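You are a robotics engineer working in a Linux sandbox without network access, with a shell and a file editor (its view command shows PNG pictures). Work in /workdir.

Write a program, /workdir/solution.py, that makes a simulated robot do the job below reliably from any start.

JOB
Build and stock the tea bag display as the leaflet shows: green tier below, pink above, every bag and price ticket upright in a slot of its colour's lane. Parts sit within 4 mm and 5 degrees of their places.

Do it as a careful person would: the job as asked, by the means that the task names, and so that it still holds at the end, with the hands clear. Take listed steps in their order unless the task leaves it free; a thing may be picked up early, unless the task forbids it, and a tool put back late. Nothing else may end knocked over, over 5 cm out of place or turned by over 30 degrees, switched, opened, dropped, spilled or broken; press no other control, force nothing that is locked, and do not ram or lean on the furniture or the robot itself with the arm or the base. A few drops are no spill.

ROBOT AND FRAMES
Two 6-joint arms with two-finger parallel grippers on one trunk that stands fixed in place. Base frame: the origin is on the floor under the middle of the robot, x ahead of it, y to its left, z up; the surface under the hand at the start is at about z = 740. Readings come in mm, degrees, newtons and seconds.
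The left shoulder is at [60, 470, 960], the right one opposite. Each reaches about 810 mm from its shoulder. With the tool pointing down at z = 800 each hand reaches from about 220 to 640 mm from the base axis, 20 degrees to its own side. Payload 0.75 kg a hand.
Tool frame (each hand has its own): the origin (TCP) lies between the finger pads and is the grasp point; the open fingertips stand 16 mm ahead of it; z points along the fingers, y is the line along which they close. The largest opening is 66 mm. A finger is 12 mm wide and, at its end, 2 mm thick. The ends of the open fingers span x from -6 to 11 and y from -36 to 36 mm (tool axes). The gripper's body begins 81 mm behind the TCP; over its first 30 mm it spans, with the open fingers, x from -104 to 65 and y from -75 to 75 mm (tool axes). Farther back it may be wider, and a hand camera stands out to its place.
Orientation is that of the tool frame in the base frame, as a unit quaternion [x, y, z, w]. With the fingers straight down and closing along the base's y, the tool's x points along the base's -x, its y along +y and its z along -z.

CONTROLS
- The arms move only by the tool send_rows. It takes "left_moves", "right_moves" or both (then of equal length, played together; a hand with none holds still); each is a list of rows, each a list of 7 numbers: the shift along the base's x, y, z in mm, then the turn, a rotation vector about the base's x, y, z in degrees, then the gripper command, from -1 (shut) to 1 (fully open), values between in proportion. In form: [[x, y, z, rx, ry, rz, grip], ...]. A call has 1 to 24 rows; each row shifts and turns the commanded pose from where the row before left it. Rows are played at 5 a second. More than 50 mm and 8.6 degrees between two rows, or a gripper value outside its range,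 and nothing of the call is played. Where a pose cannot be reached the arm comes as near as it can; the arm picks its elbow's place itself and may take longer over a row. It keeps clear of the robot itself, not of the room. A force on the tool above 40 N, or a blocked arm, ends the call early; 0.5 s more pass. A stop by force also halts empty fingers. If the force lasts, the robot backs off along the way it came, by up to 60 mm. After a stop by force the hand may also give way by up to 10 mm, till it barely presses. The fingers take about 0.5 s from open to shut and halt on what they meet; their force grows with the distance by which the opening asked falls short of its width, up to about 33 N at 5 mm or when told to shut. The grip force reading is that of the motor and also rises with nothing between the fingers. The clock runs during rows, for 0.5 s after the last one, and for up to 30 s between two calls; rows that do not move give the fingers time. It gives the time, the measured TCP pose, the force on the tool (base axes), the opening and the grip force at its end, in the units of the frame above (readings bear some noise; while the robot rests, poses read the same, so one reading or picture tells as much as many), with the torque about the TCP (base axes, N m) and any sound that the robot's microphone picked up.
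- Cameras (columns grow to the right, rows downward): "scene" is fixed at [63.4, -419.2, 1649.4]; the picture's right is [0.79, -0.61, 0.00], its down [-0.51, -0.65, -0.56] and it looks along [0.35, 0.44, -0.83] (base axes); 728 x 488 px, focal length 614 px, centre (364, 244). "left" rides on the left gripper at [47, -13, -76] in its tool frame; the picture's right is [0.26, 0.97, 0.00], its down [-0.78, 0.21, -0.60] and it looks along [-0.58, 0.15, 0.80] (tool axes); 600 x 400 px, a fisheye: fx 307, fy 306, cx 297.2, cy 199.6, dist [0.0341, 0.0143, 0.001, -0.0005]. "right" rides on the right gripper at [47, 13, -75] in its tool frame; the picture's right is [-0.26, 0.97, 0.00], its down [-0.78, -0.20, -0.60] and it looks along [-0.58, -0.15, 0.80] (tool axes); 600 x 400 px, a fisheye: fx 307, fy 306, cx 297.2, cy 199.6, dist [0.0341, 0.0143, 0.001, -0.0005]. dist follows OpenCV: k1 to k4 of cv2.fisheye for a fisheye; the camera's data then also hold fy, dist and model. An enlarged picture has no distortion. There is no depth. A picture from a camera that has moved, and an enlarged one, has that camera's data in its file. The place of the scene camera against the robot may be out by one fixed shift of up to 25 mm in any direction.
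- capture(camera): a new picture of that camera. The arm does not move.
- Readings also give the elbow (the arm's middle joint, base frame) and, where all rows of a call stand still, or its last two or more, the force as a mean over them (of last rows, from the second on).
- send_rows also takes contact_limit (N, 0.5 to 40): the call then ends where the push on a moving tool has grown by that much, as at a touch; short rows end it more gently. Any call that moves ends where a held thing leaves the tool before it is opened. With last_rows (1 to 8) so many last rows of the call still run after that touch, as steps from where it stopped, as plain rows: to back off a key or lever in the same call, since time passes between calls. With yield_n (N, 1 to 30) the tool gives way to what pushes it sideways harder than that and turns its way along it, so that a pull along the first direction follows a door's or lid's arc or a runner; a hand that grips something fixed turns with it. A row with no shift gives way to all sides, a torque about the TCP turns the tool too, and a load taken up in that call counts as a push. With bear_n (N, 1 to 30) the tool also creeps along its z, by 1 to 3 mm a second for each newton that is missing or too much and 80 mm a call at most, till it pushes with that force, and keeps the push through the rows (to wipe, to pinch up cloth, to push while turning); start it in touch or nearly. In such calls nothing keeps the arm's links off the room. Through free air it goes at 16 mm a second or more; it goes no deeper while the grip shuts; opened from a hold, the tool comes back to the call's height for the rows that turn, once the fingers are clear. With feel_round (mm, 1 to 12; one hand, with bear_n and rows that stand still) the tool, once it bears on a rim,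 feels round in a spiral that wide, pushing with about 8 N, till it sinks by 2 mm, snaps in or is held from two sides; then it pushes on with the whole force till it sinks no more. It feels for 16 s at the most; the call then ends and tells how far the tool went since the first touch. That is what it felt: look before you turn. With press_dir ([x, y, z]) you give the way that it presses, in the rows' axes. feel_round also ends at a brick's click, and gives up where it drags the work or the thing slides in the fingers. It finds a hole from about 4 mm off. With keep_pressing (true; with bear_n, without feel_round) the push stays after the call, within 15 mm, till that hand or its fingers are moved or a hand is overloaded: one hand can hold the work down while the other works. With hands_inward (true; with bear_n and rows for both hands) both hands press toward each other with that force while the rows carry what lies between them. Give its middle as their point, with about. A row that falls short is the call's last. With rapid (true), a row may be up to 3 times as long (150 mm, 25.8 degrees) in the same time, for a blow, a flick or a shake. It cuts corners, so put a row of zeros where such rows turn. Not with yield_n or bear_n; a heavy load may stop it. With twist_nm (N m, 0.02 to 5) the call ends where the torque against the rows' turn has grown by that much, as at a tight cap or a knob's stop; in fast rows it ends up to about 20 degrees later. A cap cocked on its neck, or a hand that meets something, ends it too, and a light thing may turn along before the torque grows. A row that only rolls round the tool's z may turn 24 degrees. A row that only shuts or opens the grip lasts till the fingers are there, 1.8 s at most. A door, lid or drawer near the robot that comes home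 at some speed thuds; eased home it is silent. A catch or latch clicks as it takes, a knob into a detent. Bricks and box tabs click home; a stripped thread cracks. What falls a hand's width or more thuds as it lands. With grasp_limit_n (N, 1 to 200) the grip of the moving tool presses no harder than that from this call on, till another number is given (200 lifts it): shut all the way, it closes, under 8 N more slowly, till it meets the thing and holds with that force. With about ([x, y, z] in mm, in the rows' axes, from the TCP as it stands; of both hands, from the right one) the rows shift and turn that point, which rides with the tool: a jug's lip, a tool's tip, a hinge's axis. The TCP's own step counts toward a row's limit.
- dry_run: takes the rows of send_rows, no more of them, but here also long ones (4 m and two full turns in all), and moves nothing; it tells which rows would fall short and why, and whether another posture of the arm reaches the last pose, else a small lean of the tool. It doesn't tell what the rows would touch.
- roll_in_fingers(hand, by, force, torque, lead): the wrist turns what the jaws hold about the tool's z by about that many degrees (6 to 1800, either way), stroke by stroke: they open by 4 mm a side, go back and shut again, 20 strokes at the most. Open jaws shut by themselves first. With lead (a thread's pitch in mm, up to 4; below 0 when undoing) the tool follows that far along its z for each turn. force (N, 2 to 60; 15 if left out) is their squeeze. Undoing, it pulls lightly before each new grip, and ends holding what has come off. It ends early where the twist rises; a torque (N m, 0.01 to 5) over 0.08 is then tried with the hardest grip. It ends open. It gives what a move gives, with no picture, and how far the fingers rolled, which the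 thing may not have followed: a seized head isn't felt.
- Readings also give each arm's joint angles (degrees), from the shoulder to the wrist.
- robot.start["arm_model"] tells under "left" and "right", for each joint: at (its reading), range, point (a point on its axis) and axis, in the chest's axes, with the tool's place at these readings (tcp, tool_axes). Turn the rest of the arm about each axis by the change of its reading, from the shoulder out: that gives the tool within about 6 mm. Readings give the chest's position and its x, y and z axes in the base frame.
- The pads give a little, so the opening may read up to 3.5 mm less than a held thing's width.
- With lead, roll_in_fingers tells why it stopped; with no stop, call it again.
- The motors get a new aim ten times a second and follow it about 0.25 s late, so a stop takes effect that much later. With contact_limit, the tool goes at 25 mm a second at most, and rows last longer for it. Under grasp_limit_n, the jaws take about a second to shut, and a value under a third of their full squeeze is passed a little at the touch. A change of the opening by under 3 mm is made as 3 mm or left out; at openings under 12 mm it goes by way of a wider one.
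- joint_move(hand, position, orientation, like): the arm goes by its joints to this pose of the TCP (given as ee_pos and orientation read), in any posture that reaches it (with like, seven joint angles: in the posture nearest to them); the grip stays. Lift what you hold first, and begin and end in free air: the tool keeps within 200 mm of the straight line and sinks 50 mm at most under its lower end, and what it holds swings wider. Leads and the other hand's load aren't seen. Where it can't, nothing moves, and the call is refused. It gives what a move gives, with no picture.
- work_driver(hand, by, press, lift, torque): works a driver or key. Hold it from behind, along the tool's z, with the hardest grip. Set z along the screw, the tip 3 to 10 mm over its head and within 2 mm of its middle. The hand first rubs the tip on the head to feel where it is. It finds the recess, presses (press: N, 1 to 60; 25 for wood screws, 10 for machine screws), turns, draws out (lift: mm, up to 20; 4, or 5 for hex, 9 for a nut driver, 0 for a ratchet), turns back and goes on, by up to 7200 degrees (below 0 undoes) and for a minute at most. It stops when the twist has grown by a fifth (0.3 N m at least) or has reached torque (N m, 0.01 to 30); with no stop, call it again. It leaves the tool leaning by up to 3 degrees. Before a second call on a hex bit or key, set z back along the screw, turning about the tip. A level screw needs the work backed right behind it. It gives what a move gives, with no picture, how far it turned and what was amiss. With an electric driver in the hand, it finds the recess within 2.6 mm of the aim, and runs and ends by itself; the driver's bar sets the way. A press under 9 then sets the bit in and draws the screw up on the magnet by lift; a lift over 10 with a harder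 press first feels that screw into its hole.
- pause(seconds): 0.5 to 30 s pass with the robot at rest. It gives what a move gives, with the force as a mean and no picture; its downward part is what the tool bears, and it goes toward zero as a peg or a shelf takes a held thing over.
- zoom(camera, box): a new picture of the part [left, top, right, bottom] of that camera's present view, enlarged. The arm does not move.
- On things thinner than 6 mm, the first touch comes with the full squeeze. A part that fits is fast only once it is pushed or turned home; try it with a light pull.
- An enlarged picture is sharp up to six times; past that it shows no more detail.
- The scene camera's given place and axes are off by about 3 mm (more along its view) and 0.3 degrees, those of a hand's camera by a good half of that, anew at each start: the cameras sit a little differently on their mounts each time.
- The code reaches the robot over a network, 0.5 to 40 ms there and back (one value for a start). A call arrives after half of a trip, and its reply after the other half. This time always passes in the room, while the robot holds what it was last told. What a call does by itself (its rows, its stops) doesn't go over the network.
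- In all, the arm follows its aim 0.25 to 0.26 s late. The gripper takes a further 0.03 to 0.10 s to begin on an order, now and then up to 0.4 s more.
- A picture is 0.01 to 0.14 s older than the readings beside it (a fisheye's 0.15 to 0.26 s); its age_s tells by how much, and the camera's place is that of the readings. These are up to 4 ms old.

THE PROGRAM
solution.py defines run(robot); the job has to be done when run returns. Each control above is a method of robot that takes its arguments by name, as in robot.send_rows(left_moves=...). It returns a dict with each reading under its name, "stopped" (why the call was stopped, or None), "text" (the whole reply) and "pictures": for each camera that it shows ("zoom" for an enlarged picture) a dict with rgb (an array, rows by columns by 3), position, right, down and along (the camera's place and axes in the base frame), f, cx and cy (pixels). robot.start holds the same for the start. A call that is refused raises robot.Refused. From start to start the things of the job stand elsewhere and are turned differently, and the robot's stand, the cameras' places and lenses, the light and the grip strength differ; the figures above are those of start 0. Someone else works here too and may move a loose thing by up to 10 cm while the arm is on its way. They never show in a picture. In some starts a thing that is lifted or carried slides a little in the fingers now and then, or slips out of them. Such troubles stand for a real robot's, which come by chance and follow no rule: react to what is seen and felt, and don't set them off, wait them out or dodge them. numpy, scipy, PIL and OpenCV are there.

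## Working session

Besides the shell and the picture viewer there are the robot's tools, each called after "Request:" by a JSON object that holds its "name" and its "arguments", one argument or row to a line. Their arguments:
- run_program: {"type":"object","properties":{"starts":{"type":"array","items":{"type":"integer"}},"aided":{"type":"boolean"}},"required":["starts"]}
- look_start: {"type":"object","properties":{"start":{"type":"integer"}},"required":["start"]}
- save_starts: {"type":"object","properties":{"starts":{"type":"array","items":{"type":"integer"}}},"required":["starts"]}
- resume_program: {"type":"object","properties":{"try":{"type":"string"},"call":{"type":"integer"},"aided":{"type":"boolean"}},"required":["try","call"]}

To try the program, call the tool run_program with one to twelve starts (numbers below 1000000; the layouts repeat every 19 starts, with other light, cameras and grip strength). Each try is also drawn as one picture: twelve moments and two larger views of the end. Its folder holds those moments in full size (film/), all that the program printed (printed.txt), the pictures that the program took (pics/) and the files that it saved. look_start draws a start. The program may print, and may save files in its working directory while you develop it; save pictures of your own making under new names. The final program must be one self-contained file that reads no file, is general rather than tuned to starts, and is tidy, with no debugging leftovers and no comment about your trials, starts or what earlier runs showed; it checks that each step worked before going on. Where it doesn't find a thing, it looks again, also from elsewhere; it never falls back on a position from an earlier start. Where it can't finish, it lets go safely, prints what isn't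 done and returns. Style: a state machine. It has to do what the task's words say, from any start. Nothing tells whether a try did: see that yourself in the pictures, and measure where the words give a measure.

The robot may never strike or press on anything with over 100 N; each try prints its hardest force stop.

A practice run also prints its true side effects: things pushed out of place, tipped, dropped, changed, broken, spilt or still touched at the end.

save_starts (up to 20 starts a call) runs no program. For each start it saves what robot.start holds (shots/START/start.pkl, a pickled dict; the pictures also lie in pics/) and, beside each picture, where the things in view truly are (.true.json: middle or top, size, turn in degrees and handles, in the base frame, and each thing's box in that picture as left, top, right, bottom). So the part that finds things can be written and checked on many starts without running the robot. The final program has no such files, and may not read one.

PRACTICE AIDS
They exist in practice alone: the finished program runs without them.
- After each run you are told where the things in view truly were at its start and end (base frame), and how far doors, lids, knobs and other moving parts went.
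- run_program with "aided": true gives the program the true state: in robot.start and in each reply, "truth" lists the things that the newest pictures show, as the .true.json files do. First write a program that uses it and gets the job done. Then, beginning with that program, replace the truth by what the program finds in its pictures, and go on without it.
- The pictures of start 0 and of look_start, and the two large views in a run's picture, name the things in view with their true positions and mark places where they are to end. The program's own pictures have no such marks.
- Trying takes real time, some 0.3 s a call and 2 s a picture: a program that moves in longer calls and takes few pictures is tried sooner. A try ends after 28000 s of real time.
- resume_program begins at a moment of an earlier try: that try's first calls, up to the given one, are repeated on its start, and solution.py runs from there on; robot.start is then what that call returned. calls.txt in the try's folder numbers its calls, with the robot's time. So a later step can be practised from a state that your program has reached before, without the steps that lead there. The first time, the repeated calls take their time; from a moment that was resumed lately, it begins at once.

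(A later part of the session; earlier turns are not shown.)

Request:
{"name": "run_program", "arguments": {
  "starts": [100,101,102,103,104,105,106,107,108,109,110,111]
}}

```text
start 100: the program ran to its end; ended at 1220 s after 604 calls; force stops 0; side effects: none; picture: runs/023_start100/film.png
truly, at the start (base frame, mm): green rack tier middle [535.0, 50.0, 761.0], turned -90.0 degrees; pink rack tier middle [380.0, 49.0, 761.0], turned -90.0 degrees; yellow-tagged tea bag middle [313.0, 314.0, 799.0], turned -93.0 degrees; red-tagged tea bag middle [359.0, 311.0, 799.0], turned -93.0 degrees; blue-tagged tea bag middle [405.0, 308.0, 799.0], turned -93.0 degrees; blue-tagged tea bag middle [451.0, 306.0, 799.0], turned -93.0 degrees; yellow-tagged tea bag middle [497.0, 303.0, 799.0], turned -93.0 degrees; red-tagged tea bag middle [542.0, 301.0, 799.0], turned -93.0 degrees; red-tagged tea bag middle [309.0, -191.0, 799.0], turned -87.0 degrees; blue-tagged tea bag middle [355.0, -188.0, 799.0], turned -87.0 degrees; yellow-tagged tea bag middle [401.0, -186.0, 799.0], turned -87.0 degrees; red-tagged tea bag middle [447.0, -183.0, 799.0], turned -87.0 degrees; yellow-tagged tea bag middle [493.0, -181.0, 799.0], turned -87.0 degrees; blue-tagged tea bag middle [539.0, -178.0, 799.0], turned -87.0 degrees; rack post middle [486.0, -332.0, 815.0], turned -83.0 degrees; rack post middle [533.0, -326.0, 815.0], turned -83.0 degrees
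truly, at the end (base frame, mm): green rack tier middle [381.0, 38.0, 761.0], turned -90.0 degrees; pink rack tier middle [381.0, 39.0, 900.0], turned -90.0 degrees; yellow-tagged tea bag middle [356.0, 39.0, 954.0], turned -90.0 degrees; red-tagged tea bag middle [408.0, 123.0, 954.0], turned -90.0 degrees; blue-tagged tea bag middle [357.0, -45.0, 816.0], turned -90.0 degrees; blue-tagged tea bag middle [405.0, -46.0, 816.0], turned -90.0 degrees; yellow-tagged tea bag middle [407.0, 37.0, 954.0], turned -90.0 degrees; red-tagged tea bag middle [407.0, 121.0, 816.0], turned -90.0 degrees; red-tagged tea bag middle [357.0, 121.0, 954.0], turned -90.0 degrees; blue-tagged tea bag middle [356.0, -45.0, 954.0], turned -90.0 degrees; yellow-tagged tea bag middle [356.0, 37.0, 816.0], turned -90.0 degrees; red-tagged tea bag middle [357.0, 120.0, 816.0], turned -90.0 degrees; yellow-tagged tea bag middle [407.0, 40.0, 816.0], turned -90.0 degrees; blue-tagged tea bag middle [406.0, -43.0, 954.0], turned -90.0 degrees; rack post middle [331.0, -107.0, 829.0], turned -50.0 degrees; rack post middle [331.0, 183.0, 829.0], turned -130.0 degrees
The display is built and stocked.

start 101: the program ran to its end; ended at 1088 s after 546 calls; force stops 0; side effects: none; picture: runs/023_start101/film.png
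truly, at the start (base frame, mm): green rack tier middle [530.0, -40.0, 761.0], turned -93.0 degrees; pink rack tier middle [360.0, -30.0, 761.0], turned -93.0 degrees; yellow-tagged tea bag middle [403.0, 197.0, 799.0], turned -87.0 degrees; red-tagged tea bag middle [449.0, 200.0, 799.0], turned -87.0 degrees; blue-tagged tea bag middle [495.0, 203.0, 799.0], turned -87.0 degrees; blue-tagged tea bag middle [541.0, 206.0, 799.0], turned -87.0 degrees; yellow-tagged tea bag middle [587.0, 208.0, 799.0], turned -87.0 degrees; red-tagged tea bag middle [633.0, 211.0, 799.0], turned -87.0 degrees; red-tagged tea bag middle [358.0, -293.0, 799.0], turned -92.0 degrees; blue-tagged tea bag middle [404.0, -295.0, 799.0], turned -92.0 degrees; yellow-tagged tea bag middle [450.0, -297.0, 799.0], turned -92.0 degrees; red-tagged tea bag middle [496.0, -298.0, 799.0], turned -92.0 degrees; yellow-tagged tea bag middle [542.0, -300.0, 799.0], turned -92.0 degrees; blue-tagged tea bag middle [588.0, -302.0, 799.0], turned -92.0 degrees; rack post middle [520.0, -394.0, 815.0], turned -84.0 degrees; rack post middle [568.0, -389.0, 815.0], turned -84.0 degrees
truly, at the end (base frame, mm): green rack tier middle [359.0, -26.0, 761.0], turned -90.0 degrees; pink rack tier middle [360.0, -25.0, 900.0], turned -90.0 degrees; yellow-tagged tea bag middle [335.0, -25.0, 816.0], turned -90.0 degrees; red-tagged tea bag middle [335.0, 58.0, 954.0], turned -90.0 degrees; blue-tagged tea bag middle [336.0, -109.0, 816.0], turned -90.0 degrees; blue-tagged tea bag middle [386.0, -109.0, 816.0], turned -90.0 degrees; yellow-tagged tea bag middle [384.0, -26.0, 816.0], turned -90.0 degrees; red-tagged tea bag middle [384.0, 59.0, 954.0], turned -90.0 degrees; red-tagged tea bag middle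 [332.0, 57.0, 816.0], turned -89.0 degrees; blue-tagged tea bag middle [335.0, -107.0, 954.0], turned -89.0 degrees; yellow-tagged tea bag middle [334.0, -26.0, 954.0], turned -90.0 degrees; red-tagged tea bag middle [384.0, 59.0, 816.0], turned -90.0 degrees; yellow-tagged tea bag middle [385.0, -23.0, 954.0], turned -90.0 degrees; blue-tagged tea bag middle [385.0, -107.0, 954.0], turned -89.0 degrees; rack post middle [308.0, 120.0, 829.0], turned 90.0 degrees; rack post middle [310.0, -170.0, 829.0], turned -67.0 degrees
The display is built and stocked.

start 102: the program ran to its end; ended at 1210 s after 601 calls; force stops 0; side effects: none; picture: runs/023_start102/film.png
truly, at the start (base frame, mm): green rack tier middle [539.0, 98.0, 761.0], turned -99.0 degrees; pink rack tier middle [353.0, 85.0, 761.0], turned -87.0 degrees; yellow-tagged tea bag middle [310.0, 355.0, 799.0], turned -96.0 degrees; red-tagged tea bag middle [356.0, 351.0, 799.0], turned -96.0 degrees; blue-tagged tea bag middle [402.0, 346.0, 799.0], turned -96.0 degrees; blue-tagged tea bag middle [448.0, 341.0, 799.0], turned -96.0 degrees; yellow-tagged tea bag middle [493.0, 337.0, 799.0], turned -96.0 degrees; red-tagged tea bag middle [539.0, 332.0, 799.0], turned -96.0 degrees; red-tagged tea bag middle [330.0, -145.0, 799.0], turned -90.0 degrees; blue-tagged tea bag middle [376.0, -145.0, 799.0], turned -90.0 degrees; yellow-tagged tea bag middle [422.0, -145.0, 799.0], turned -90.0 degrees; red-tagged tea bag middle [468.0, -145.0, 799.0], turned -90.0 degrees; yellow-tagged tea bag middle [514.0, -145.0, 799.0], turned -90.0 degrees; blue-tagged tea bag middle [560.0, -145.0, 799.0], turned -90.0 degrees; rack post middle [467.0, -280.0, 815.0], turned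 -87.0 degrees; rack post middle [515.0, -278.0, 815.0], turned -87.0 degrees
truly, at the end (base frame, mm): green rack tier middle [349.0, 76.0, 761.0], turned -90.0 degrees; pink rack tier middle [349.0, 76.0, 900.0], turned -90.0 degrees; yellow-tagged tea bag middle [375.0, 77.0, 954.0], turned -90.0 degrees; red-tagged tea bag middle [374.0, 159.0, 954.0], turned -90.0 degrees; blue-tagged tea bag middle [372.0, -8.0, 816.0], turned -90.0 degrees; blue-tagged tea bag middle [324.0, -8.0, 816.0], turned -90.0 degrees; yellow-tagged tea bag middle [324.0, 75.0, 954.0], turned -90.0 degrees; red-tagged tea bag middle [375.0, 159.0, 816.0], turned -90.0 degrees; red-tagged tea bag middle [325.0, 159.0, 954.0], turned -90.0 degrees; blue-tagged tea bag middle [324.0, -6.0, 954.0], turned -90.0 degrees; yellow-tagged tea bag middle [325.0, 78.0, 816.0], turned -91.0 degrees; red-tagged tea bag middle [325.0, 158.0, 816.0], turned -90.0 degrees; blue-tagged tea bag middle [374.0, -8.0, 954.0], turned -90.0 degrees; rack post middle [300.0, 221.0, 829.0], turned 50.0 degrees; rack post middle [398.0, -69.0, 829.0], turned 70.0 degrees; rack post middle [298.0, -69.0, 829.0], turned -70.0 degrees
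Setback: the fingers missed the pink tier
Setback: the pink tier is not where it was
The display is built and stocked.

start 103: the program ran to its end; ended at 1077 s after 543 calls; force stops 0; side effects: none; picture: runs/023_start103/film.png
truly, at the start (base frame, mm): green rack tier middle [535.0, 0.0, 761.0], turned -90.0 degrees; pink rack tier middle [362.0, -1.0, 761.0], turned -96.0 degrees; yellow-tagged tea bag middle [350.0, 233.0, 799.0], turned -83.0 degrees; red-tagged tea bag middle [396.0, 239.0, 799.0], turned -83.0 degrees; blue-tagged tea bag middle [441.0, 245.0, 799.0], turned -83.0 degrees; blue-tagged tea bag middle [487.0, 250.0, 799.0], turned -83.0 degrees; yellow-tagged tea bag middle [533.0, 256.0, 799.0], turned -83.0 degrees; red-tagged tea bag middle [578.0, 262.0, 799.0], turned -83.0 degrees; red-tagged tea bag middle [321.0, -232.0, 799.0], turned -97.0 degrees; blue-tagged tea bag middle [367.0, -238.0, 799.0], turned -97.0 degrees; yellow-tagged tea bag middle [412.0, -243.0, 799.0], turned -97.0 degrees; red-tagged tea bag middle [458.0, -248.0, 799.0], turned -97.0 degrees; yellow-tagged tea bag middle [504.0, -253.0, 799.0], turned -97.0 degrees; blue-tagged tea bag middle [550.0, -259.0, 799.0], turned -97.0 degrees; rack post middle [485.0, -399.0, 815.0], turned -88.0 degrees; rack post middle [533.0, -397.0, 815.0], turned -88.0 degrees
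truly, at the end (base frame, mm): green rack tier middle [360.0, -8.0, 761.0], turned -91.0 degrees; pink rack tier middle [361.0, -8.0, 900.0], turned -91.0 degrees; yellow-tagged tea bag middle [335.0, -9.0, 816.0], turned -90.0 degrees; red-tagged tea bag middle [386.0, 73.0, 954.0], turned -91.0 degrees; blue-tagged tea bag middle [335.0, -92.0, 816.0], turned -90.0 degrees; blue-tagged tea bag middle [386.0, -92.0, 816.0], turned -90.0 degrees; yellow-tagged tea bag middle [336.0, -9.0, 954.0], turned -90.0 degrees; red-tagged tea bag middle [336.0, 75.0, 954.0], turned -91.0 degrees; red-tagged tea bag middle [337.0, 76.0, 816.0], turned -91.0 degrees; blue-tagged tea bag middle [385.0, -90.0, 954.0], turned -90.0 degrees; yellow-tagged tea bag middle [386.0, -7.0, 816.0], turned -91.0 degrees; red-tagged tea bag middle [386.0, 75.0, 816.0], turned -90.0 degrees; yellow-tagged tea bag middle [386.0, -7.0, 954.0], turned -91.0 degrees; blue-tagged tea bag middle [335.0, -90.0, 954.0], turned -90.0 degrees; rack post middle [311.0, 138.0, 829.0], turned 89.0 degrees; rack post middle [408.0, -153.0, 829.0], turned 9.0 degrees
The display is built and stocked.

start 104: the program ran to its end; ended at 1177 s after 580 calls; force stops 0; side effects: none; picture: runs/023_start104/film.png
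truly, at the start (base frame, mm): green rack tier middle [529.0, 71.0, 761.0], turned -90.0 degrees; pink rack tier middle [367.0, 70.0, 761.0], turned -85.0 degrees; yellow-tagged tea bag middle [381.0, 312.0, 799.0], turned -93.0 degrees; red-tagged tea bag middle [427.0, 309.0, 799.0], turned -93.0 degrees; blue-tagged tea bag middle [473.0, 307.0, 799.0], turned -93.0 degrees; blue-tagged tea bag middle [519.0, 304.0, 799.0], turned -93.0 degrees; yellow-tagged tea bag middle [565.0, 302.0, 799.0], turned -93.0 degrees; red-tagged tea bag middle [611.0, 299.0, 799.0], turned -93.0 degrees; red-tagged tea bag middle [327.0, -191.0, 799.0], turned -87.0 degrees; blue-tagged tea bag middle [373.0, -188.0, 799.0], turned -87.0 degrees; yellow-tagged tea bag middle [419.0, -186.0, 799.0], turned -87.0 degrees; red-tagged tea bag middle [465.0, -184.0, 799.0], turned -87.0 degrees; yellow-tagged tea bag middle [511.0, -182.0, 799.0], turned -87.0 degrees; blue-tagged tea bag middle [557.0, -179.0, 799.0], turned -87.0 degrees; rack post middle [431.0, -339.0, 815.0], turned -77.0 degrees; rack post middle [478.0, -329.0, 815.0], turned -77.0 degrees
truly, at the end (base frame, mm): green rack tier middle [366.0, 38.0, 761.0], turned -90.0 degrees; pink rack tier middle [367.0, 37.0, 900.0], turned -90.0 degrees; yellow-tagged tea bag middle [343.0, 38.0, 954.0], turned -90.0 degrees; red-tagged tea bag middle [342.0, 120.0, 954.0], turned -91.0 degrees; blue-tagged tea bag middle [343.0, -46.0, 816.0], turned -90.0 degrees; blue-tagged tea bag middle [391.0, -46.0, 816.0], turned -90.0 degrees; yellow-tagged tea bag middle [393.0, 36.0, 954.0], turned -90.0 degrees; red-tagged tea bag middle [393.0, 121.0, 954.0], turned -90.0 degrees; red-tagged tea bag middle [391.0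, 121.0, 815.0], turned -90.0 degrees; blue-tagged tea bag middle [342.0, -45.0, 954.0], turned -90.0 degrees; yellow-tagged tea bag middle [342.0, 39.0, 816.0], turned -90.0 degrees; red-tagged tea bag middle [343.0, 121.0, 815.0], turned -90.0 degrees; yellow-tagged tea bag middle [393.0, 39.0, 816.0], turned -90.0 degrees; blue-tagged tea bag middle [392.0, -46.0, 954.0], turned -90.0 degrees; rack post middle [416.0, -108.0, 829.0], turned 50.0 degrees; rack post middle [317.0, 183.0, 829.0], turned 49.0 degrees
The display is built and stocked.

start 105: the program ran to its end; ended at 1194 s after 595 calls; force stops 0; side effects: none; picture: runs/023_start105/film.png
truly, at the start (base frame, mm): green rack tier middle [584.0, -42.0, 761.0], turned -87.0 degrees; pink rack tier middle [424.0, -50.0, 761.0], turned -90.0 degrees; yellow-tagged tea bag middle [384.0, 187.0, 799.0], turned -87.0 degrees; red-tagged tea bag middle [430.0, 189.0, 799.0], turned -87.0 degrees; blue-tagged tea bag middle [475.0, 192.0, 799.0], turned -87.0 degrees; blue-tagged tea bag middle [521.0, 194.0, 799.0], turned -87.0 degrees; yellow-tagged tea bag middle [567.0, 196.0, 799.0], turned -87.0 degrees; red-tagged tea bag middle [613.0, 198.0, 799.0], turned -87.0 degrees; red-tagged tea bag middle [376.0, -308.0, 799.0], turned -89.0 degrees; blue-tagged tea bag middle [422.0, -307.0, 799.0], turned -89.0 degrees; yellow-tagged tea bag middle [468.0, -306.0, 799.0], turned -89.0 degrees; red-tagged tea bag middle [514.0, -305.0, 799.0], turned -89.0 degrees; yellow-tagged tea bag middle [560.0, -303.0, 799.0], turned -89.0 degrees; blue-tagged tea bag middle [606.0, -302.0, 799.0], turned -89.0 degrees; rack post middle [547.0, -413.0, 815.0], turned -114.0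 degrees; rack post middle [591.0, -433.0, 815.0], turned -114.0 degrees
truly, at the end (base frame, mm): green rack tier middle [424.0, -30.0, 761.0], turned -89.0 degrees; pink rack tier middle [424.0, -29.0, 900.0], turned -89.0 degrees; yellow-tagged tea bag middle [399.0, -30.0, 954.0], turned -89.0 degrees; red-tagged tea bag middle [399.0, 52.0, 954.0], turned -89.0 degrees; blue-tagged tea bag middle [400.0, -114.0, 816.0], turned -89.0 degrees; blue-tagged tea bag middle [451.0, -113.0, 816.0], turned -89.0 degrees; yellow-tagged tea bag middle [399.0, -31.0, 816.0], turned -89.0 degrees; red-tagged tea bag middle [450.0, 53.0, 954.0], turned -89.0 degrees; red-tagged tea bag middle [449.0, 55.0, 816.0], turned -90.0 degrees; blue-tagged tea bag middle [401.0, -112.0, 954.0], turned -89.0 degrees; red-tagged tea bag middle [399.0, 53.0, 816.0], turned -89.0 degrees; yellow-tagged tea bag middle [450.0, -29.0, 954.0], turned -89.0 degrees; blue-tagged tea bag middle [452.0, -111.0, 954.0], turned -89.0 degrees; rack post middle [372.0, 114.0, 829.0], turned 91.0 degrees; rack post middle [477.0, -174.0, 829.0], turned 30.0 degrees; rack post middle [377.0, -176.0, 829.0], turned -48.0 degrees
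Setback: the right arm cannot reach
Setback: the right arm cannot reach
The display is built and stocked.

start 106: the program ran to its end; ended at 1048 s after 526 calls; force stops 0; side effects: none; picture: runs/023_start106/film.png
truly, at the start (base frame, mm): green rack tier middle [535.0, 40.0, 761.0], turned -85.0 degrees; pink rack tier middle [360.0, 28.0, 761.0], turned -94.0 degrees; yellow-tagged tea bag middle [328.0, 301.0, 799.0], turned -92.0 degrees; red-tagged tea bag middle [373.0, 299.0, 799.0], turned -92.0 degrees; blue-tagged tea bag middle [419.0, 297.0, 799.0], turned -92.0 degrees; blue-tagged tea bag middle [465.0, 295.0, 799.0], turned -92.0 degrees; yellow-tagged tea bag middle [511.0, 293.0, 799.0], turned -92.0 degrees; red-tagged tea bag middle [557.0, 292.0, 799.0], turned -92.0 degrees; red-tagged tea bag middle [298.0, -208.0, 799.0], turned -91.0 degrees; blue-tagged tea bag middle [344.0, -209.0, 799.0], turned -91.0 degrees; yellow-tagged tea bag middle [390.0, -210.0, 799.0], turned -91.0 degrees; red-tagged tea bag middle [436.0, -211.0, 799.0], turned -91.0 degrees; yellow-tagged tea bag middle [482.0, -212.0, 799.0], turned -91.0 degrees; blue-tagged tea bag middle [528.0, -213.0, 799.0], turned -91.0 degrees; rack post middle [494.0, -314.0, 815.0], turned -95.0 degrees; rack post middle [542.0, -318.0, 815.0], turned -95.0 degrees
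truly, at the end (base frame, mm): green rack tier middle [362.0, 13.0, 761.0], turned -90.0 degrees; pink rack tier middle [362.0, 13.0, 900.0], turned -90.0 degrees; yellow-tagged tea bag middle [337.0, 12.0, 954.0], turned -90.0 degrees; red-tagged tea bag middle [386.0, 96.0, 954.0], turned -90.0 degrees; blue-tagged tea bag middle [338.0, -70.0, 816.0], turned -90.0 degrees; blue-tagged tea bag middle [387.0, -70.0, 816.0], turned -89.0 degrees; yellow-tagged tea bag middle [388.0, 11.0, 954.0], turned -90.0 degrees; red-tagged tea bag middle [337.0, 96.0, 954.0], turned -91.0 degrees; red-tagged tea bag middle [337.0, 96.0, 816.0], turned -90.0 degrees; blue-tagged tea bag middle [388.0, -69.0, 954.0], turned -90.0 degrees; yellow-tagged tea bag middle [388.0, 14.0, 816.0], turned -90.0 degrees; red-tagged tea bag middle [389.0, 97.0, 816.0], turned -90.0 degrees; yellow-tagged tea bag middle [339.0, 14.0, 816.0], turned -90.0 degrees; blue-tagged tea bag middle [338.0, -70.0, 954.0], turned -90.0 degrees; rack post middle [312.0, 158.0, 829.0], turned 91.0 degrees; rack post middle [413.0, -132.0, 829.0], turned 30.0 degrees
The display is built and stocked.

start 107: the program ran to its end; ended at 1314 s after 688 calls; force stops 0; side effects: none; picture: runs/023_start107/film.png
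truly, at the start (base frame, mm): green rack tier middle [535.0, -50.0, 761.0], turned -90.0 degrees; pink rack tier middle [370.0, -50.0, 761.0], turned -90.0 degrees; yellow-tagged tea bag middle [310.0, 178.0, 799.0], turned -82.0 degrees; red-tagged tea bag middle [355.0, 185.0, 799.0], turned -82.0 degrees; blue-tagged tea bag middle [401.0, 192.0, 799.0], turned -82.0 degrees; blue-tagged tea bag middle [446.0, 198.0, 799.0], turned -82.0 degrees; yellow-tagged tea bag middle [492.0, 205.0, 799.0], turned -82.0 degrees; red-tagged tea bag middle [537.0, 212.0, 799.0], turned -82.0 degrees; red-tagged tea bag middle [312.0, -277.0, 799.0], turned -93.0 degrees; blue-tagged tea bag middle [358.0, -280.0, 799.0], turned -93.0 degrees; yellow-tagged tea bag middle [404.0, -282.0, 799.0], turned -93.0 degrees; red-tagged tea bag middle [450.0, -285.0, 799.0], turned -93.0 degrees; yellow-tagged tea bag middle [496.0, -288.0, 799.0], turned -93.0 degrees; blue-tagged tea bag middle [542.0, -291.0, 799.0], turned -93.0 degrees; rack post middle [372.0, -445.0, 815.0], turned -50.0 degrees; rack post middle [409.0, -414.0, 815.0], turned -50.0 degrees
truly, at the end (base frame, mm): green rack tier middle [367.0, -40.0, 761.0], turned -89.0 degrees; pink rack tier middle [367.0, -39.0, 900.0], turned -89.0 degrees; yellow-tagged tea bag middle [341.0, -41.0, 816.0], turned -90.0 degrees; red-tagged tea bag middle [391.0, 45.0, 954.0], turned -90.0 degrees; blue-tagged tea bag middle [342.0, -128.0, 824.0], turned -90.0 degrees; blue-tagged tea bag middle [393.0, -121.0, 816.0], turned -90.0 degrees; yellow-tagged tea bag middle [393.0, -39.0, 815.0], turned -90.0 degrees; red-tagged tea bag middle [341.0, 42.0, 954.0], turned -89.0 degrees; red-tagged tea bag middle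 [341.0, 43.0, 816.0], turned -89.0 degrees; blue-tagged tea bag middle [394.0, -121.0, 954.0], turned -89.0 degrees; yellow-tagged tea bag middle [392.0, -39.0, 954.0], turned -90.0 degrees; red-tagged tea bag middle [391.0, 44.0, 816.0], turned -90.0 degrees; yellow-tagged tea bag middle [342.0, -37.0, 954.0], turned -89.0 degrees; blue-tagged tea bag middle [343.0, -121.0, 954.0], turned -89.0 degrees; rack post middle [419.0, -184.0, 829.0], turned 111.0 degrees; rack post middle [319.0, -185.0, 829.0], turned -10.0 degrees
Not done: green tier's bags (5 of 6 in place)

start 108: the program ran to its end; ended at 1080 s after 542 calls; force stops 0; side effects: none; picture: runs/023_start108/film.png
truly, at the start (base frame, mm): green rack tier middle [547.0, 12.0, 761.0], turned -87.0 degrees; pink rack tier middle [374.0, 0.0, 761.0], turned -88.0 degrees; yellow-tagged tea bag middle [340.0, 247.0, 799.0], turned -87.0 degrees; red-tagged tea bag middle [386.0, 250.0, 799.0], turned -87.0 degrees; blue-tagged tea bag middle [432.0, 252.0, 799.0], turned -87.0 degrees; blue-tagged tea bag middle [478.0, 255.0, 799.0], turned -87.0 degrees; yellow-tagged tea bag middle [524.0, 258.0, 799.0], turned -87.0 degrees; red-tagged tea bag middle [570.0, 260.0, 799.0], turned -87.0 degrees; red-tagged tea bag middle [345.0, -253.0, 799.0], turned -84.0 degrees; blue-tagged tea bag middle [391.0, -248.0, 799.0], turned -84.0 degrees; yellow-tagged tea bag middle [437.0, -242.0, 799.0], turned -84.0 degrees; red-tagged tea bag middle [482.0, -237.0, 799.0], turned -84.0 degrees; yellow-tagged tea bag middle [528.0, -232.0, 799.0], turned -84.0 degrees; blue-tagged tea bag middle [574.0, -227.0, 799.0], turned -84.0 degrees; rack post middle [428.0, -372.0,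 815.0], turned -119.0 degrees; rack post middle [470.0, -396.0, 815.0], turned -119.0 degrees
truly, at the end (base frame, mm): green rack tier middle [369.0, 6.0, 761.0], turned -90.0 degrees; pink rack tier middle [369.0, 7.0, 900.0], turned -90.0 degrees; yellow-tagged tea bag middle [344.0, 7.0, 816.0], turned -89.0 degrees; red-tagged tea bag middle [342.0, 89.0, 954.0], turned -90.0 degrees; blue-tagged tea bag middle [345.0, -78.0, 816.0], turned -89.0 degrees; blue-tagged tea bag middle [396.0, -78.0, 816.0], turned -89.0 degrees; yellow-tagged tea bag middle [343.0, 5.0, 954.0], turned -90.0 degrees; red-tagged tea bag middle [394.0, 90.0, 954.0], turned -89.0 degrees; red-tagged tea bag middle [394.0, 88.0, 816.0], turned -90.0 degrees; blue-tagged tea bag middle [393.0, -76.0, 954.0], turned -90.0 degrees; yellow-tagged tea bag middle [395.0, 8.0, 816.0], turned -90.0 degrees; red-tagged tea bag middle [344.0, 89.0, 816.0], turned -90.0 degrees; yellow-tagged tea bag middle [394.0, 7.0, 954.0], turned -90.0 degrees; blue-tagged tea bag middle [346.0, -77.0, 954.0], turned -90.0 degrees; rack post middle [318.0, 151.0, 829.0], turned 100.0 degrees; rack post middle [420.0, -139.0, 829.0], turned 21.0 degrees
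The display is built and stocked.

start 109: the program ran to its end; ended at 1205 s after 604 calls; force stops 0; side effects: none; picture: runs/023_start109/film.png
truly, at the start (base frame, mm): green rack tier middle [574.0, 63.0, 761.0], turned -90.0 degrees; pink rack tier middle [413.0, 53.0, 761.0], turned -85.0 degrees; yellow-tagged tea bag middle [345.0, 295.0, 799.0], turned -90.0 degrees; red-tagged tea bag middle [391.0, 295.0, 799.0], turned -90.0 degrees; blue-tagged tea bag middle [437.0, 295.0, 799.0], turned -90.0 degrees; blue-tagged tea bag middle [483.0, 295.0, 799.0], turned -90.0 degrees; yellow-tagged tea bag middle [529.0, 295.0, 799.0], turned -90.0 degrees; red-tagged tea bag middle [575.0, 295.0, 799.0], turned -90.0 degrees; red-tagged tea bag middle [353.0, -199.0, 799.0], turned -90.0 degrees; blue-tagged tea bag middle [399.0, -199.0, 799.0], turned -90.0 degrees; yellow-tagged tea bag middle [445.0, -199.0, 799.0], turned -90.0 degrees; red-tagged tea bag middle [491.0, -198.0, 799.0], turned -90.0 degrees; yellow-tagged tea bag middle [537.0, -198.0, 799.0], turned -90.0 degrees; blue-tagged tea bag middle [583.0, -198.0, 799.0], turned -90.0 degrees; rack post middle [627.0, -313.0, 815.0], turned -122.0 degrees; rack post middle [668.0, -339.0, 815.0], turned -122.0 degrees
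truly, at the end (base frame, mm): green rack tier middle [408.0, 22.0, 761.0], turned -90.0 degrees; pink rack tier middle [409.0, 22.0, 900.0], turned -90.0 degrees; yellow-tagged tea bag middle [385.0, 21.0, 954.0], turned -90.0 degrees; red-tagged tea bag middle [384.0, 104.0, 954.0], turned -91.0 degrees; blue-tagged tea bag middle [382.0, -60.0, 816.0], turned -90.0 degrees; blue-tagged tea bag middle [433.0, -62.0, 816.0], turned -90.0 degrees; yellow-tagged tea bag middle [435.0, 20.0, 954.0], turned -91.0 degrees; red-tagged tea bag middle [435.0, 105.0, 954.0], turned -90.0 degrees; red-tagged tea bag middle [385.0, 107.0, 816.0], turned -91.0 degrees; blue-tagged tea bag middle [434.0, -58.0, 954.0], turned -90.0 degrees; yellow-tagged tea bag middle [385.0, 23.0, 816.0], turned -90.0 degrees; red-tagged tea bag middle [435.0, 104.0, 816.0], turned -90.0 degrees; yellow-tagged tea bag middle [434.0, 20.0, 816.0], turned -90.0 degrees; blue-tagged tea bag middle [383.0, -58.0, 954.0], turned -91.0 degrees; rack post middle [357.0, -122.0, 829.0], turned 147.0 degrees; rack post middle [458.0, -123.0, 829.0], turned -150.0 degrees
The display is built and stocked.

start 110: the program ran to its end; ended at 1232 s after 613 calls; force stops 0; side effects: none; picture: runs/023_start110/film.png
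truly, at the start (base frame, mm): green rack tier middle [522.0, -110.0, 761.0], turned -91.0 degrees; pink rack tier middle [360.0, -104.0, 761.0], turned -87.0 degrees; yellow-tagged tea bag middle [348.0, 122.0, 799.0], turned -89.0 degrees; red-tagged tea bag middle [394.0, 123.0, 799.0], turned -89.0 degrees; blue-tagged tea bag middle [440.0, 124.0, 799.0], turned -89.0 degrees; blue-tagged tea bag middle [486.0, 124.0, 799.0], turned -89.0 degrees; yellow-tagged tea bag middle [532.0, 125.0, 799.0], turned -89.0 degrees; red-tagged tea bag middle [578.0, 125.0, 799.0], turned -89.0 degrees; red-tagged tea bag middle [316.0, -340.0, 799.0], turned -94.0 degrees; blue-tagged tea bag middle [361.0, -343.0, 799.0], turned -94.0 degrees; yellow-tagged tea bag middle [407.0, -346.0, 799.0], turned -94.0 degrees; red-tagged tea bag middle [453.0, -349.0, 799.0], turned -94.0 degrees; yellow-tagged tea bag middle [499.0, -353.0, 799.0], turned -94.0 degrees; blue-tagged tea bag middle [545.0, -356.0, 799.0], turned -94.0 degrees; rack post middle [543.0, -486.0, 815.0], turned -74.0 degrees; rack post middle [589.0, -472.0, 815.0], turned -74.0 degrees
truly, at the end (base frame, mm): green rack tier middle [360.0, -96.0, 761.0], turned -89.0 degrees; pink rack tier middle [361.0, -95.0, 900.0], turned -89.0 degrees; yellow-tagged tea bag middle [335.0, -97.0, 954.0], turned -89.0 degrees; red-tagged tea bag middle [335.0, -14.0, 816.0], turned -89.0 degrees; blue-tagged tea bag middle [337.0, -178.0, 954.0], turned -89.0 degrees; blue-tagged tea bag middle [338.0, -178.0, 816.0], turned -89.0 degrees; yellow-tagged tea bag middle [336.0, -94.0, 816.0], turned -89.0 degrees; red-tagged tea bag middle [385.0, -13.0, 954.0], turned -89.0 degrees; red-tagged tea bag middle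 [385.0, -13.0, 816.0], turned -89.0 degrees; blue-tagged tea bag middle [386.0, -178.0, 954.0], turned -89.0 degrees; yellow-tagged tea bag middle [385.0, -95.0, 954.0], turned -89.0 degrees; red-tagged tea bag middle [335.0, -13.0, 954.0], turned -88.0 degrees; yellow-tagged tea bag middle [386.0, -95.0, 816.0], turned -89.0 degrees; blue-tagged tea bag middle [388.0, -177.0, 816.0], turned -89.0 degrees; rack post middle [313.0, -242.0, 829.0], turned -48.0 degrees; rack post middle [307.0, 49.0, 829.0], turned -48.0 degrees
The display is built and stocked.

start 111: the program ran to its end; ended at 1113 s after 558 calls; force stops 0; side effects: none; picture: runs/023_start111/film.png
truly, at the start (base frame, mm): green rack tier middle [535.0, 3.0, 761.0], turned -91.0 degrees; pink rack tier middle [372.0, 0.0, 761.0], turned -86.0 degrees; yellow-tagged tea bag middle [365.0, 239.0, 799.0], turned -91.0 degrees; red-tagged tea bag middle [411.0, 237.0, 799.0], turned -91.0 degrees; blue-tagged tea bag middle [457.0, 236.0, 799.0], turned -91.0 degrees; blue-tagged tea bag middle [503.0, 235.0, 799.0], turned -91.0 degrees; yellow-tagged tea bag middle [549.0, 234.0, 799.0], turned -91.0 degrees; red-tagged tea bag middle [595.0, 233.0, 799.0], turned -91.0 degrees; red-tagged tea bag middle [328.0, -257.0, 799.0], turned -85.0 degrees; blue-tagged tea bag middle [374.0, -253.0, 799.0], turned -85.0 degrees; yellow-tagged tea bag middle [420.0, -249.0, 799.0], turned -85.0 degrees; red-tagged tea bag middle [466.0, -245.0, 799.0], turned -85.0 degrees; yellow-tagged tea bag middle [512.0, -241.0, 799.0], turned -85.0 degrees; blue-tagged tea bag middle [557.0, -237.0, 799.0], turned -85.0 degrees; rack post middle [498.0, -384.0, 815.0], turned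 -58.0 degrees; rack post middle [539.0, -358.0, 815.0], turned -58.0 degrees
truly, at the end (base frame, mm): green rack tier middle [374.0, -6.0, 761.0], turned -90.0 degrees; pink rack tier middle [374.0, -6.0, 900.0], turned -90.0 degrees; red-tagged tea bag middle [350.0, 77.0, 954.0], turned -91.0 degrees; blue-tagged tea bag middle [349.0, -89.0, 816.0], turned -90.0 degrees; blue-tagged tea bag middle [400.0, -90.0, 816.0], turned -90.0 degrees; yellow-tagged tea bag middle [400.0, -6.0, 816.0], turned -90.0 degrees; red-tagged tea bag middle [399.0, 76.0, 954.0], turned -91.0 degrees; red-tagged tea bag middle [398.0, 77.0, 816.0], turned -90.0 degrees; blue-tagged tea bag middle [349.0, -90.0, 954.0], turned -91.0 degrees; yellow-tagged tea bag middle [350.0, -6.0, 954.0], turned -91.0 degrees; red-tagged tea bag middle [350.0, 78.0, 816.0], turned -91.0 degrees; yellow-tagged tea bag middle [398.0, -7.0, 954.0], turned -91.0 degrees; blue-tagged tea bag middle [398.0, -90.0, 954.0], turned -91.0 degrees; rack post middle [423.0, -151.0, 829.0], turned 30.0 degrees; rack post middle [323.0, -151.0, 829.0], turned 29.0 degrees; rack post middle [325.0, 140.0, 829.0], turned -90.0 degrees
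The display is built and stocked.
```

```bash
cd /workdir && cat dbg.py && cat brief.py && ls runs/023_start107 | head -20 && wc -l runs/023_start107/log.txt
```

```text
# ---- dev instrumentation
import pickle,traceback,time,os,collections
np.set_printoptions(suppress=True,linewidth=220,precision=1)
LOG=open('log.txt','w'); DUMP=dict(looks=[],moves=[]); CUR={'n':0}
def say(*a): print(*a,file=LOG,flush=True)
def six(a): return np.r_[a[:3,3],rotvec(a[:3,:3])]
def draw(tb,name):
    view=tb.view; im=np.clip(view.image*min(200/view.light,1.6),0,255).astype(np.uint8)
    for t in tb.targets(view):
        e=Edges(view,t,tb.belief.solids())
        if not len(e.points): continue
        e.search(1.5)
        for p,w,d in zip(e.predicted(),e.weight,e.misses()):
            c=(0,255,0) if w and abs(d)<max(1.5,.6*e.scale) else (255,255,0) if w else (0,255,255)
            cv2.circle(im,tuple(np.rint(p*16).astype(int)),12,c,-1,cv2.LINE_AA,4)
    cv2.putText(im,name,(4,14),0,.5,(255,255,255)); cv2.imwrite(f'L{name.split()[0]}.jpg',im[...,::-1],[1,88])
_look=Table.look
def look(s,arm,*a,**k):
    job=CUR['job']; before={b:b.world() for b in s.belief.bodies}; t0=time.process_time(); snap=s.belief.snapshot(); names=[str(b) if isinstance(b,Thing) else b.name for b in s.belief.bodies]
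    _look(s,arm,*a,**k); r=collections.defaultdict(lambda:np.zeros(2,int),s.tallies); n=len(DUMP['looks']); tk=job.task
    idx=lambda sn:([(st,None if p is None else s.belief.bodies.index(p)) for st,p in sn[0]],sn[1].astype(np.float32))
    DUMP['looks'].append(dict(call=CUR['n'],side=arm.side,state=CUR['state'],joints=[x.joints for x in job.arms],before=idx(snap),after=idx(s.belief.snapshot()),names=names,found=[b.found for b in s.belief.bodies],mount=arm.mount,gains=arm.gains,opening=arm.opening,part=tk and s.belief.bodies.index(tk.part)))
    txt=f'   look {n} c{CUR["n"]} {time.process_time()-t0:.1f}s hand {gap(before[arm.hand],arm.hand.world())} all {sum(r.values(),np.zeros(2,int))}'
    bad=[f'{t}{v}' for t,v in r.items() if v[1]>=12 and v[0]<.6*v[1]]
    if tk and CUR['state'] not in('survey',):
        p=tk.part; top=(0,0,p.kind.grip_height)
        txt+=f' part {r[p]} '+(f'inhand {six(inverse(pose(top))@tk.grip.in_part(p.kind,arm)@p.pose@pose(top))} sd {s.belief.doubt(p,arm.hand,p.place())}' if arm.load else f'seat {six(inverse(p.seat.world()@pose(top))@p.world()@pose(top)) if p.seat else six(p.world())}')
    say(txt,'BAD '+' '.join(bad) if bad else ''); draw(s,f'{n:03d} {CUR["state"]} {tk.part if tk else ""}')
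    return r
Table.look=look
_loc=Table.locate
def loc(s,h):
    r=_loc(s,h)
    if r: say('   located',h,six(h.pose)[[0,1,5]],[f'{t.colour} {s.tally([t])}' for t in h.family()]); draw(s,f'{len(DUMP["looks"])-1:03d} located')
    return r
Table.locate=loc
_follow=Arm.follow
def follow(s,st,*a,**k):
    q0=s.joints; r=_follow(s,st,*a,**k); goal=s.link.forward(st[-1][-1]); f=CUR['r'][s.side+'_ft_force']
    DUMP['moves'].append(dict(side=s.side,q0=q0,goal=st[-1][-1],q=s.joints,cmd=s.nominal.solve(s.command),sides=s.sides.copy(),free=k.get('free',a[1] if len(a)>1 else True),ok=r,load=s.load and s.load.name,f=f,path=np.vstack(st)))
    say(f'   move c{CUR["n"]} {s.side[0]} by {gap(s.link.forward(q0),goal)[:3]} off {gap(goal,s.pose)} f {np.array(f)} o {s.opening}',s.stopped or '')
    return r
Arm.follow=follow
class Spy:
    def __init__(s,r): s._r=r; s.start=r.start; s.Refused=r.Refused
    def __getattr__(s,k):
        def call(**a):
            r=getattr(s._r,k)(**a); CUR['n']+=1
            if 'stopped' in r and 'left_ee_pos' in r:
                CUR['r']=r; extra=[l for l in r['text'].split('\n') if not l.startswith(('left','right','chest','time'))]
                if extra or r['stopped']: say('   REPLY',k,extra,r['stopped'])
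            if r.get('truth'): DUMP.setdefault('truth',[]).append((CUR['n'],r['truth']))
            return r
        return call
def traced(name):
    f=getattr(Job,name)
    def g(s,*a,**k):
        CUR['state']=name
        if name in('approach','carry','align','recover','inspect','verify','search'): snap(s,name)
        if name=='approach':
            k_=s.task; say(f'TASK {k_.arm.side} {k_.part} from {k_.part.place()} to {k_.seat.world()[:3,3]} {k_.grip} cost {k_.cost:.1f} t={CUR["r"]["time_s"]}')
        elif name not in('choose',): say(' ',name,f'c{CUR["n"]}')
        try: r=f(s,*a,**k)
        except Exception as e: say('!'+repr(e)[:300]); raise
        if name=='grasp': say('   opening',s.task.arm.opening,CUR['r'][s.task.arm.side+'_grip_force'])
        return r
    g.__name__=name; setattr(Job,name,g)
for n_ in 'survey choose approach grasp check_grip turn_back lift carry align insert release verify finish recover unjam inspect search give_up'.split():
    if hasattr(Job,n_): traced(n_)
_judge=Job.judge
def judge(s,seat):
    _judge(s,seat); p=seat.part; e=seat.errors()
    if not p.checked or p.kind is TICKET or e[0]>2.7: say(f'   judge {p} {six(inverse(seat.world())@p.world())} {s.table.tally([p])} err {e[0]:.1f} {e[1]:.1f}','' if p.checked else 'REDO')
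Job.judge=judge
import sys,types,io,zlib,base64
def module():
    m=types.ModuleType(__name__); m.__dict__.update(globals()); sys.modules[__name__]=m
class Pk(pickle.Pickler):
    def persistent_id(s,o):
        if isinstance(o,Kind): return ('kind',o.name)
        if isinstance(o,Spy): return ('robot',0)
        if isinstance(o,(View,Edges,Shape,types.MethodType)): return ('none',0)
        if isinstance(o,np.ndarray) and o.size>10000: return ('f32',o.astype(np.float32).tobytes(),o.shape)
class Un(pickle.Unpickler):
    def persistent_load(s,k):
        return {x.name:x for x in(BAG,POST,TICKET,TIER)}[k[1]] if k[0]=='kind' else s.robot if k[0]=='robot' else np.frombuffer(k[1],np.float32).reshape(k[2]).astype(float) if k[0]=='f32' else None
def snap(job,name):
    module(); b=io.BytesIO(); Pk(b).dump(job); DUMP.setdefault('snaps',[]).append((CUR['n'],name,zlib.compress(b.getvalue(),1)))
def unsnap(data,robot):
    module(); u=Un(io.BytesIO(zlib.decompress(data))); u.robot=robot; job=u.load(); t=job.table; t0=Table()
    for a,b in zip(t.holders+t.parts+[t.leaflet],t0.holders+t0.parts+[t0.leaflet]):
        a.hull,a.shape,a.marks=b.hull,b.shape,b.marks
        for k,v in b.__dict__.items(): a.__dict__.setdefault(k,v)
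        if a.kind in(BAG,TICKET) and a.colour: a.shape=part_shape(a.kind,a.colour)
    return job
def run(robot):
    t0=time.time(); DUMP['start']={k:v for k,v in robot.start.items()}; spy=Spy(robot)
    if 'RESUME' in globals():
        n,name,data,DUMP['start']=pickle.loads(base64.b64decode(RESUME)); job=unsnap(data,spy); CUR['n']=n; CUR['r']=robot.start
        for k,v in EXTRA.items(): job.__dict__.setdefault(k,v)
        first=lambda:getattr(job,name)
    else: job=Job(spy); first=None
    CUR['job']=job
    try: job.run(first() if first else job.survey)
    except Exception as e:
        say('!'+repr(e)); say('#'+traceback.format_exc().replace('\n','\n#')); print('EXC',CUR['state'],repr(e))
    try:
        if CUR['state']!='finish': robot.pause(seconds=1); robot.capture(camera='scene'); robot.capture(camera=job.task.arm.side)
    except Exception: pass
    for a in job.arms: say(a.side,np.array2string(a.link.errors,precision=2),six(inverse(a.mount)@a.camera.pose),np.array2string(a.extra_lag.ravel(),precision=2))
    say('real',time.time()-t0,'cpu',time.process_time()); pickle.dump(DUMP,open('dump.pkl','wb'))
import sys,re
L=open(f'runs/{sys.argv[1]}/log.txt').read().split('\n'); out=[]; st=''
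for l in L:
    if l.startswith('TASK'):
        m=re.match(r'TASK (\w)\w+ (.*) from .* to \[(.*)\] Grip\(tilt=(\d+), camera_above=(\w)\w+, offset=(-?\d+).*cost (\S+)',l); out.append(f'\n{m[1]} {m[2].replace(" tea bag","")} t{m[4]}{"" if m[5]=="T" else "v"}{"" if m[6]=="0" else " o"+m[6]}:')
    elif re.match(r'  \w',l): st=l.split()[0]; out.append(' '+st[:2].upper() if st in('grasp','align','insert') else ' *'+l.strip() if st not in('lift','carry','release','verify','survey') else '')
    elif l.startswith('   move') and st in('grasp','align'): out.append('.')
    elif l.startswith('   move') and st=='insert': out.append(re.sub(r'\s+',' ',' '+re.search(r'off (\[\s*\S+\s+\S+\s+\S+)',l)[1]+']').replace('[ ','['))
    elif l.startswith('   opening'): out.append(' '+l.split()[1])
    elif l.startswith('   look') and st=='verify': out.append(' V'+l.split()[1]+re.sub(r'\s+',' ',l[l.index('part')+4:l.index(']',l.index('seat'))+1]).replace('[ ','['))
    elif l.startswith('   REPLY') or l.startswith('!'): out.append('\n    '+l.strip()[:200])
    elif l.startswith('   judge'): out.append(' J:'+re.sub(r'\s+',' ',l[9:]).replace(' price ticket','T').replace(' tea bag',''))
    elif l.startswith('real'): out.append('\n'+l)
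print(''.join(out))
L000.jpg
L001.jpg
L002.jpg
L003.jpg
L004.jpg
L005.jpg
L006.jpg
L007.jpg
L008.jpg
L009.jpg
L010.jpg
L011.jpg
L012.jpg
L013.jpg
L014.jpg
L015.jpg
L016.jpg
L017.jpg
L018.jpg
L019.jpg
759 runs/023_start107/log.txt
```

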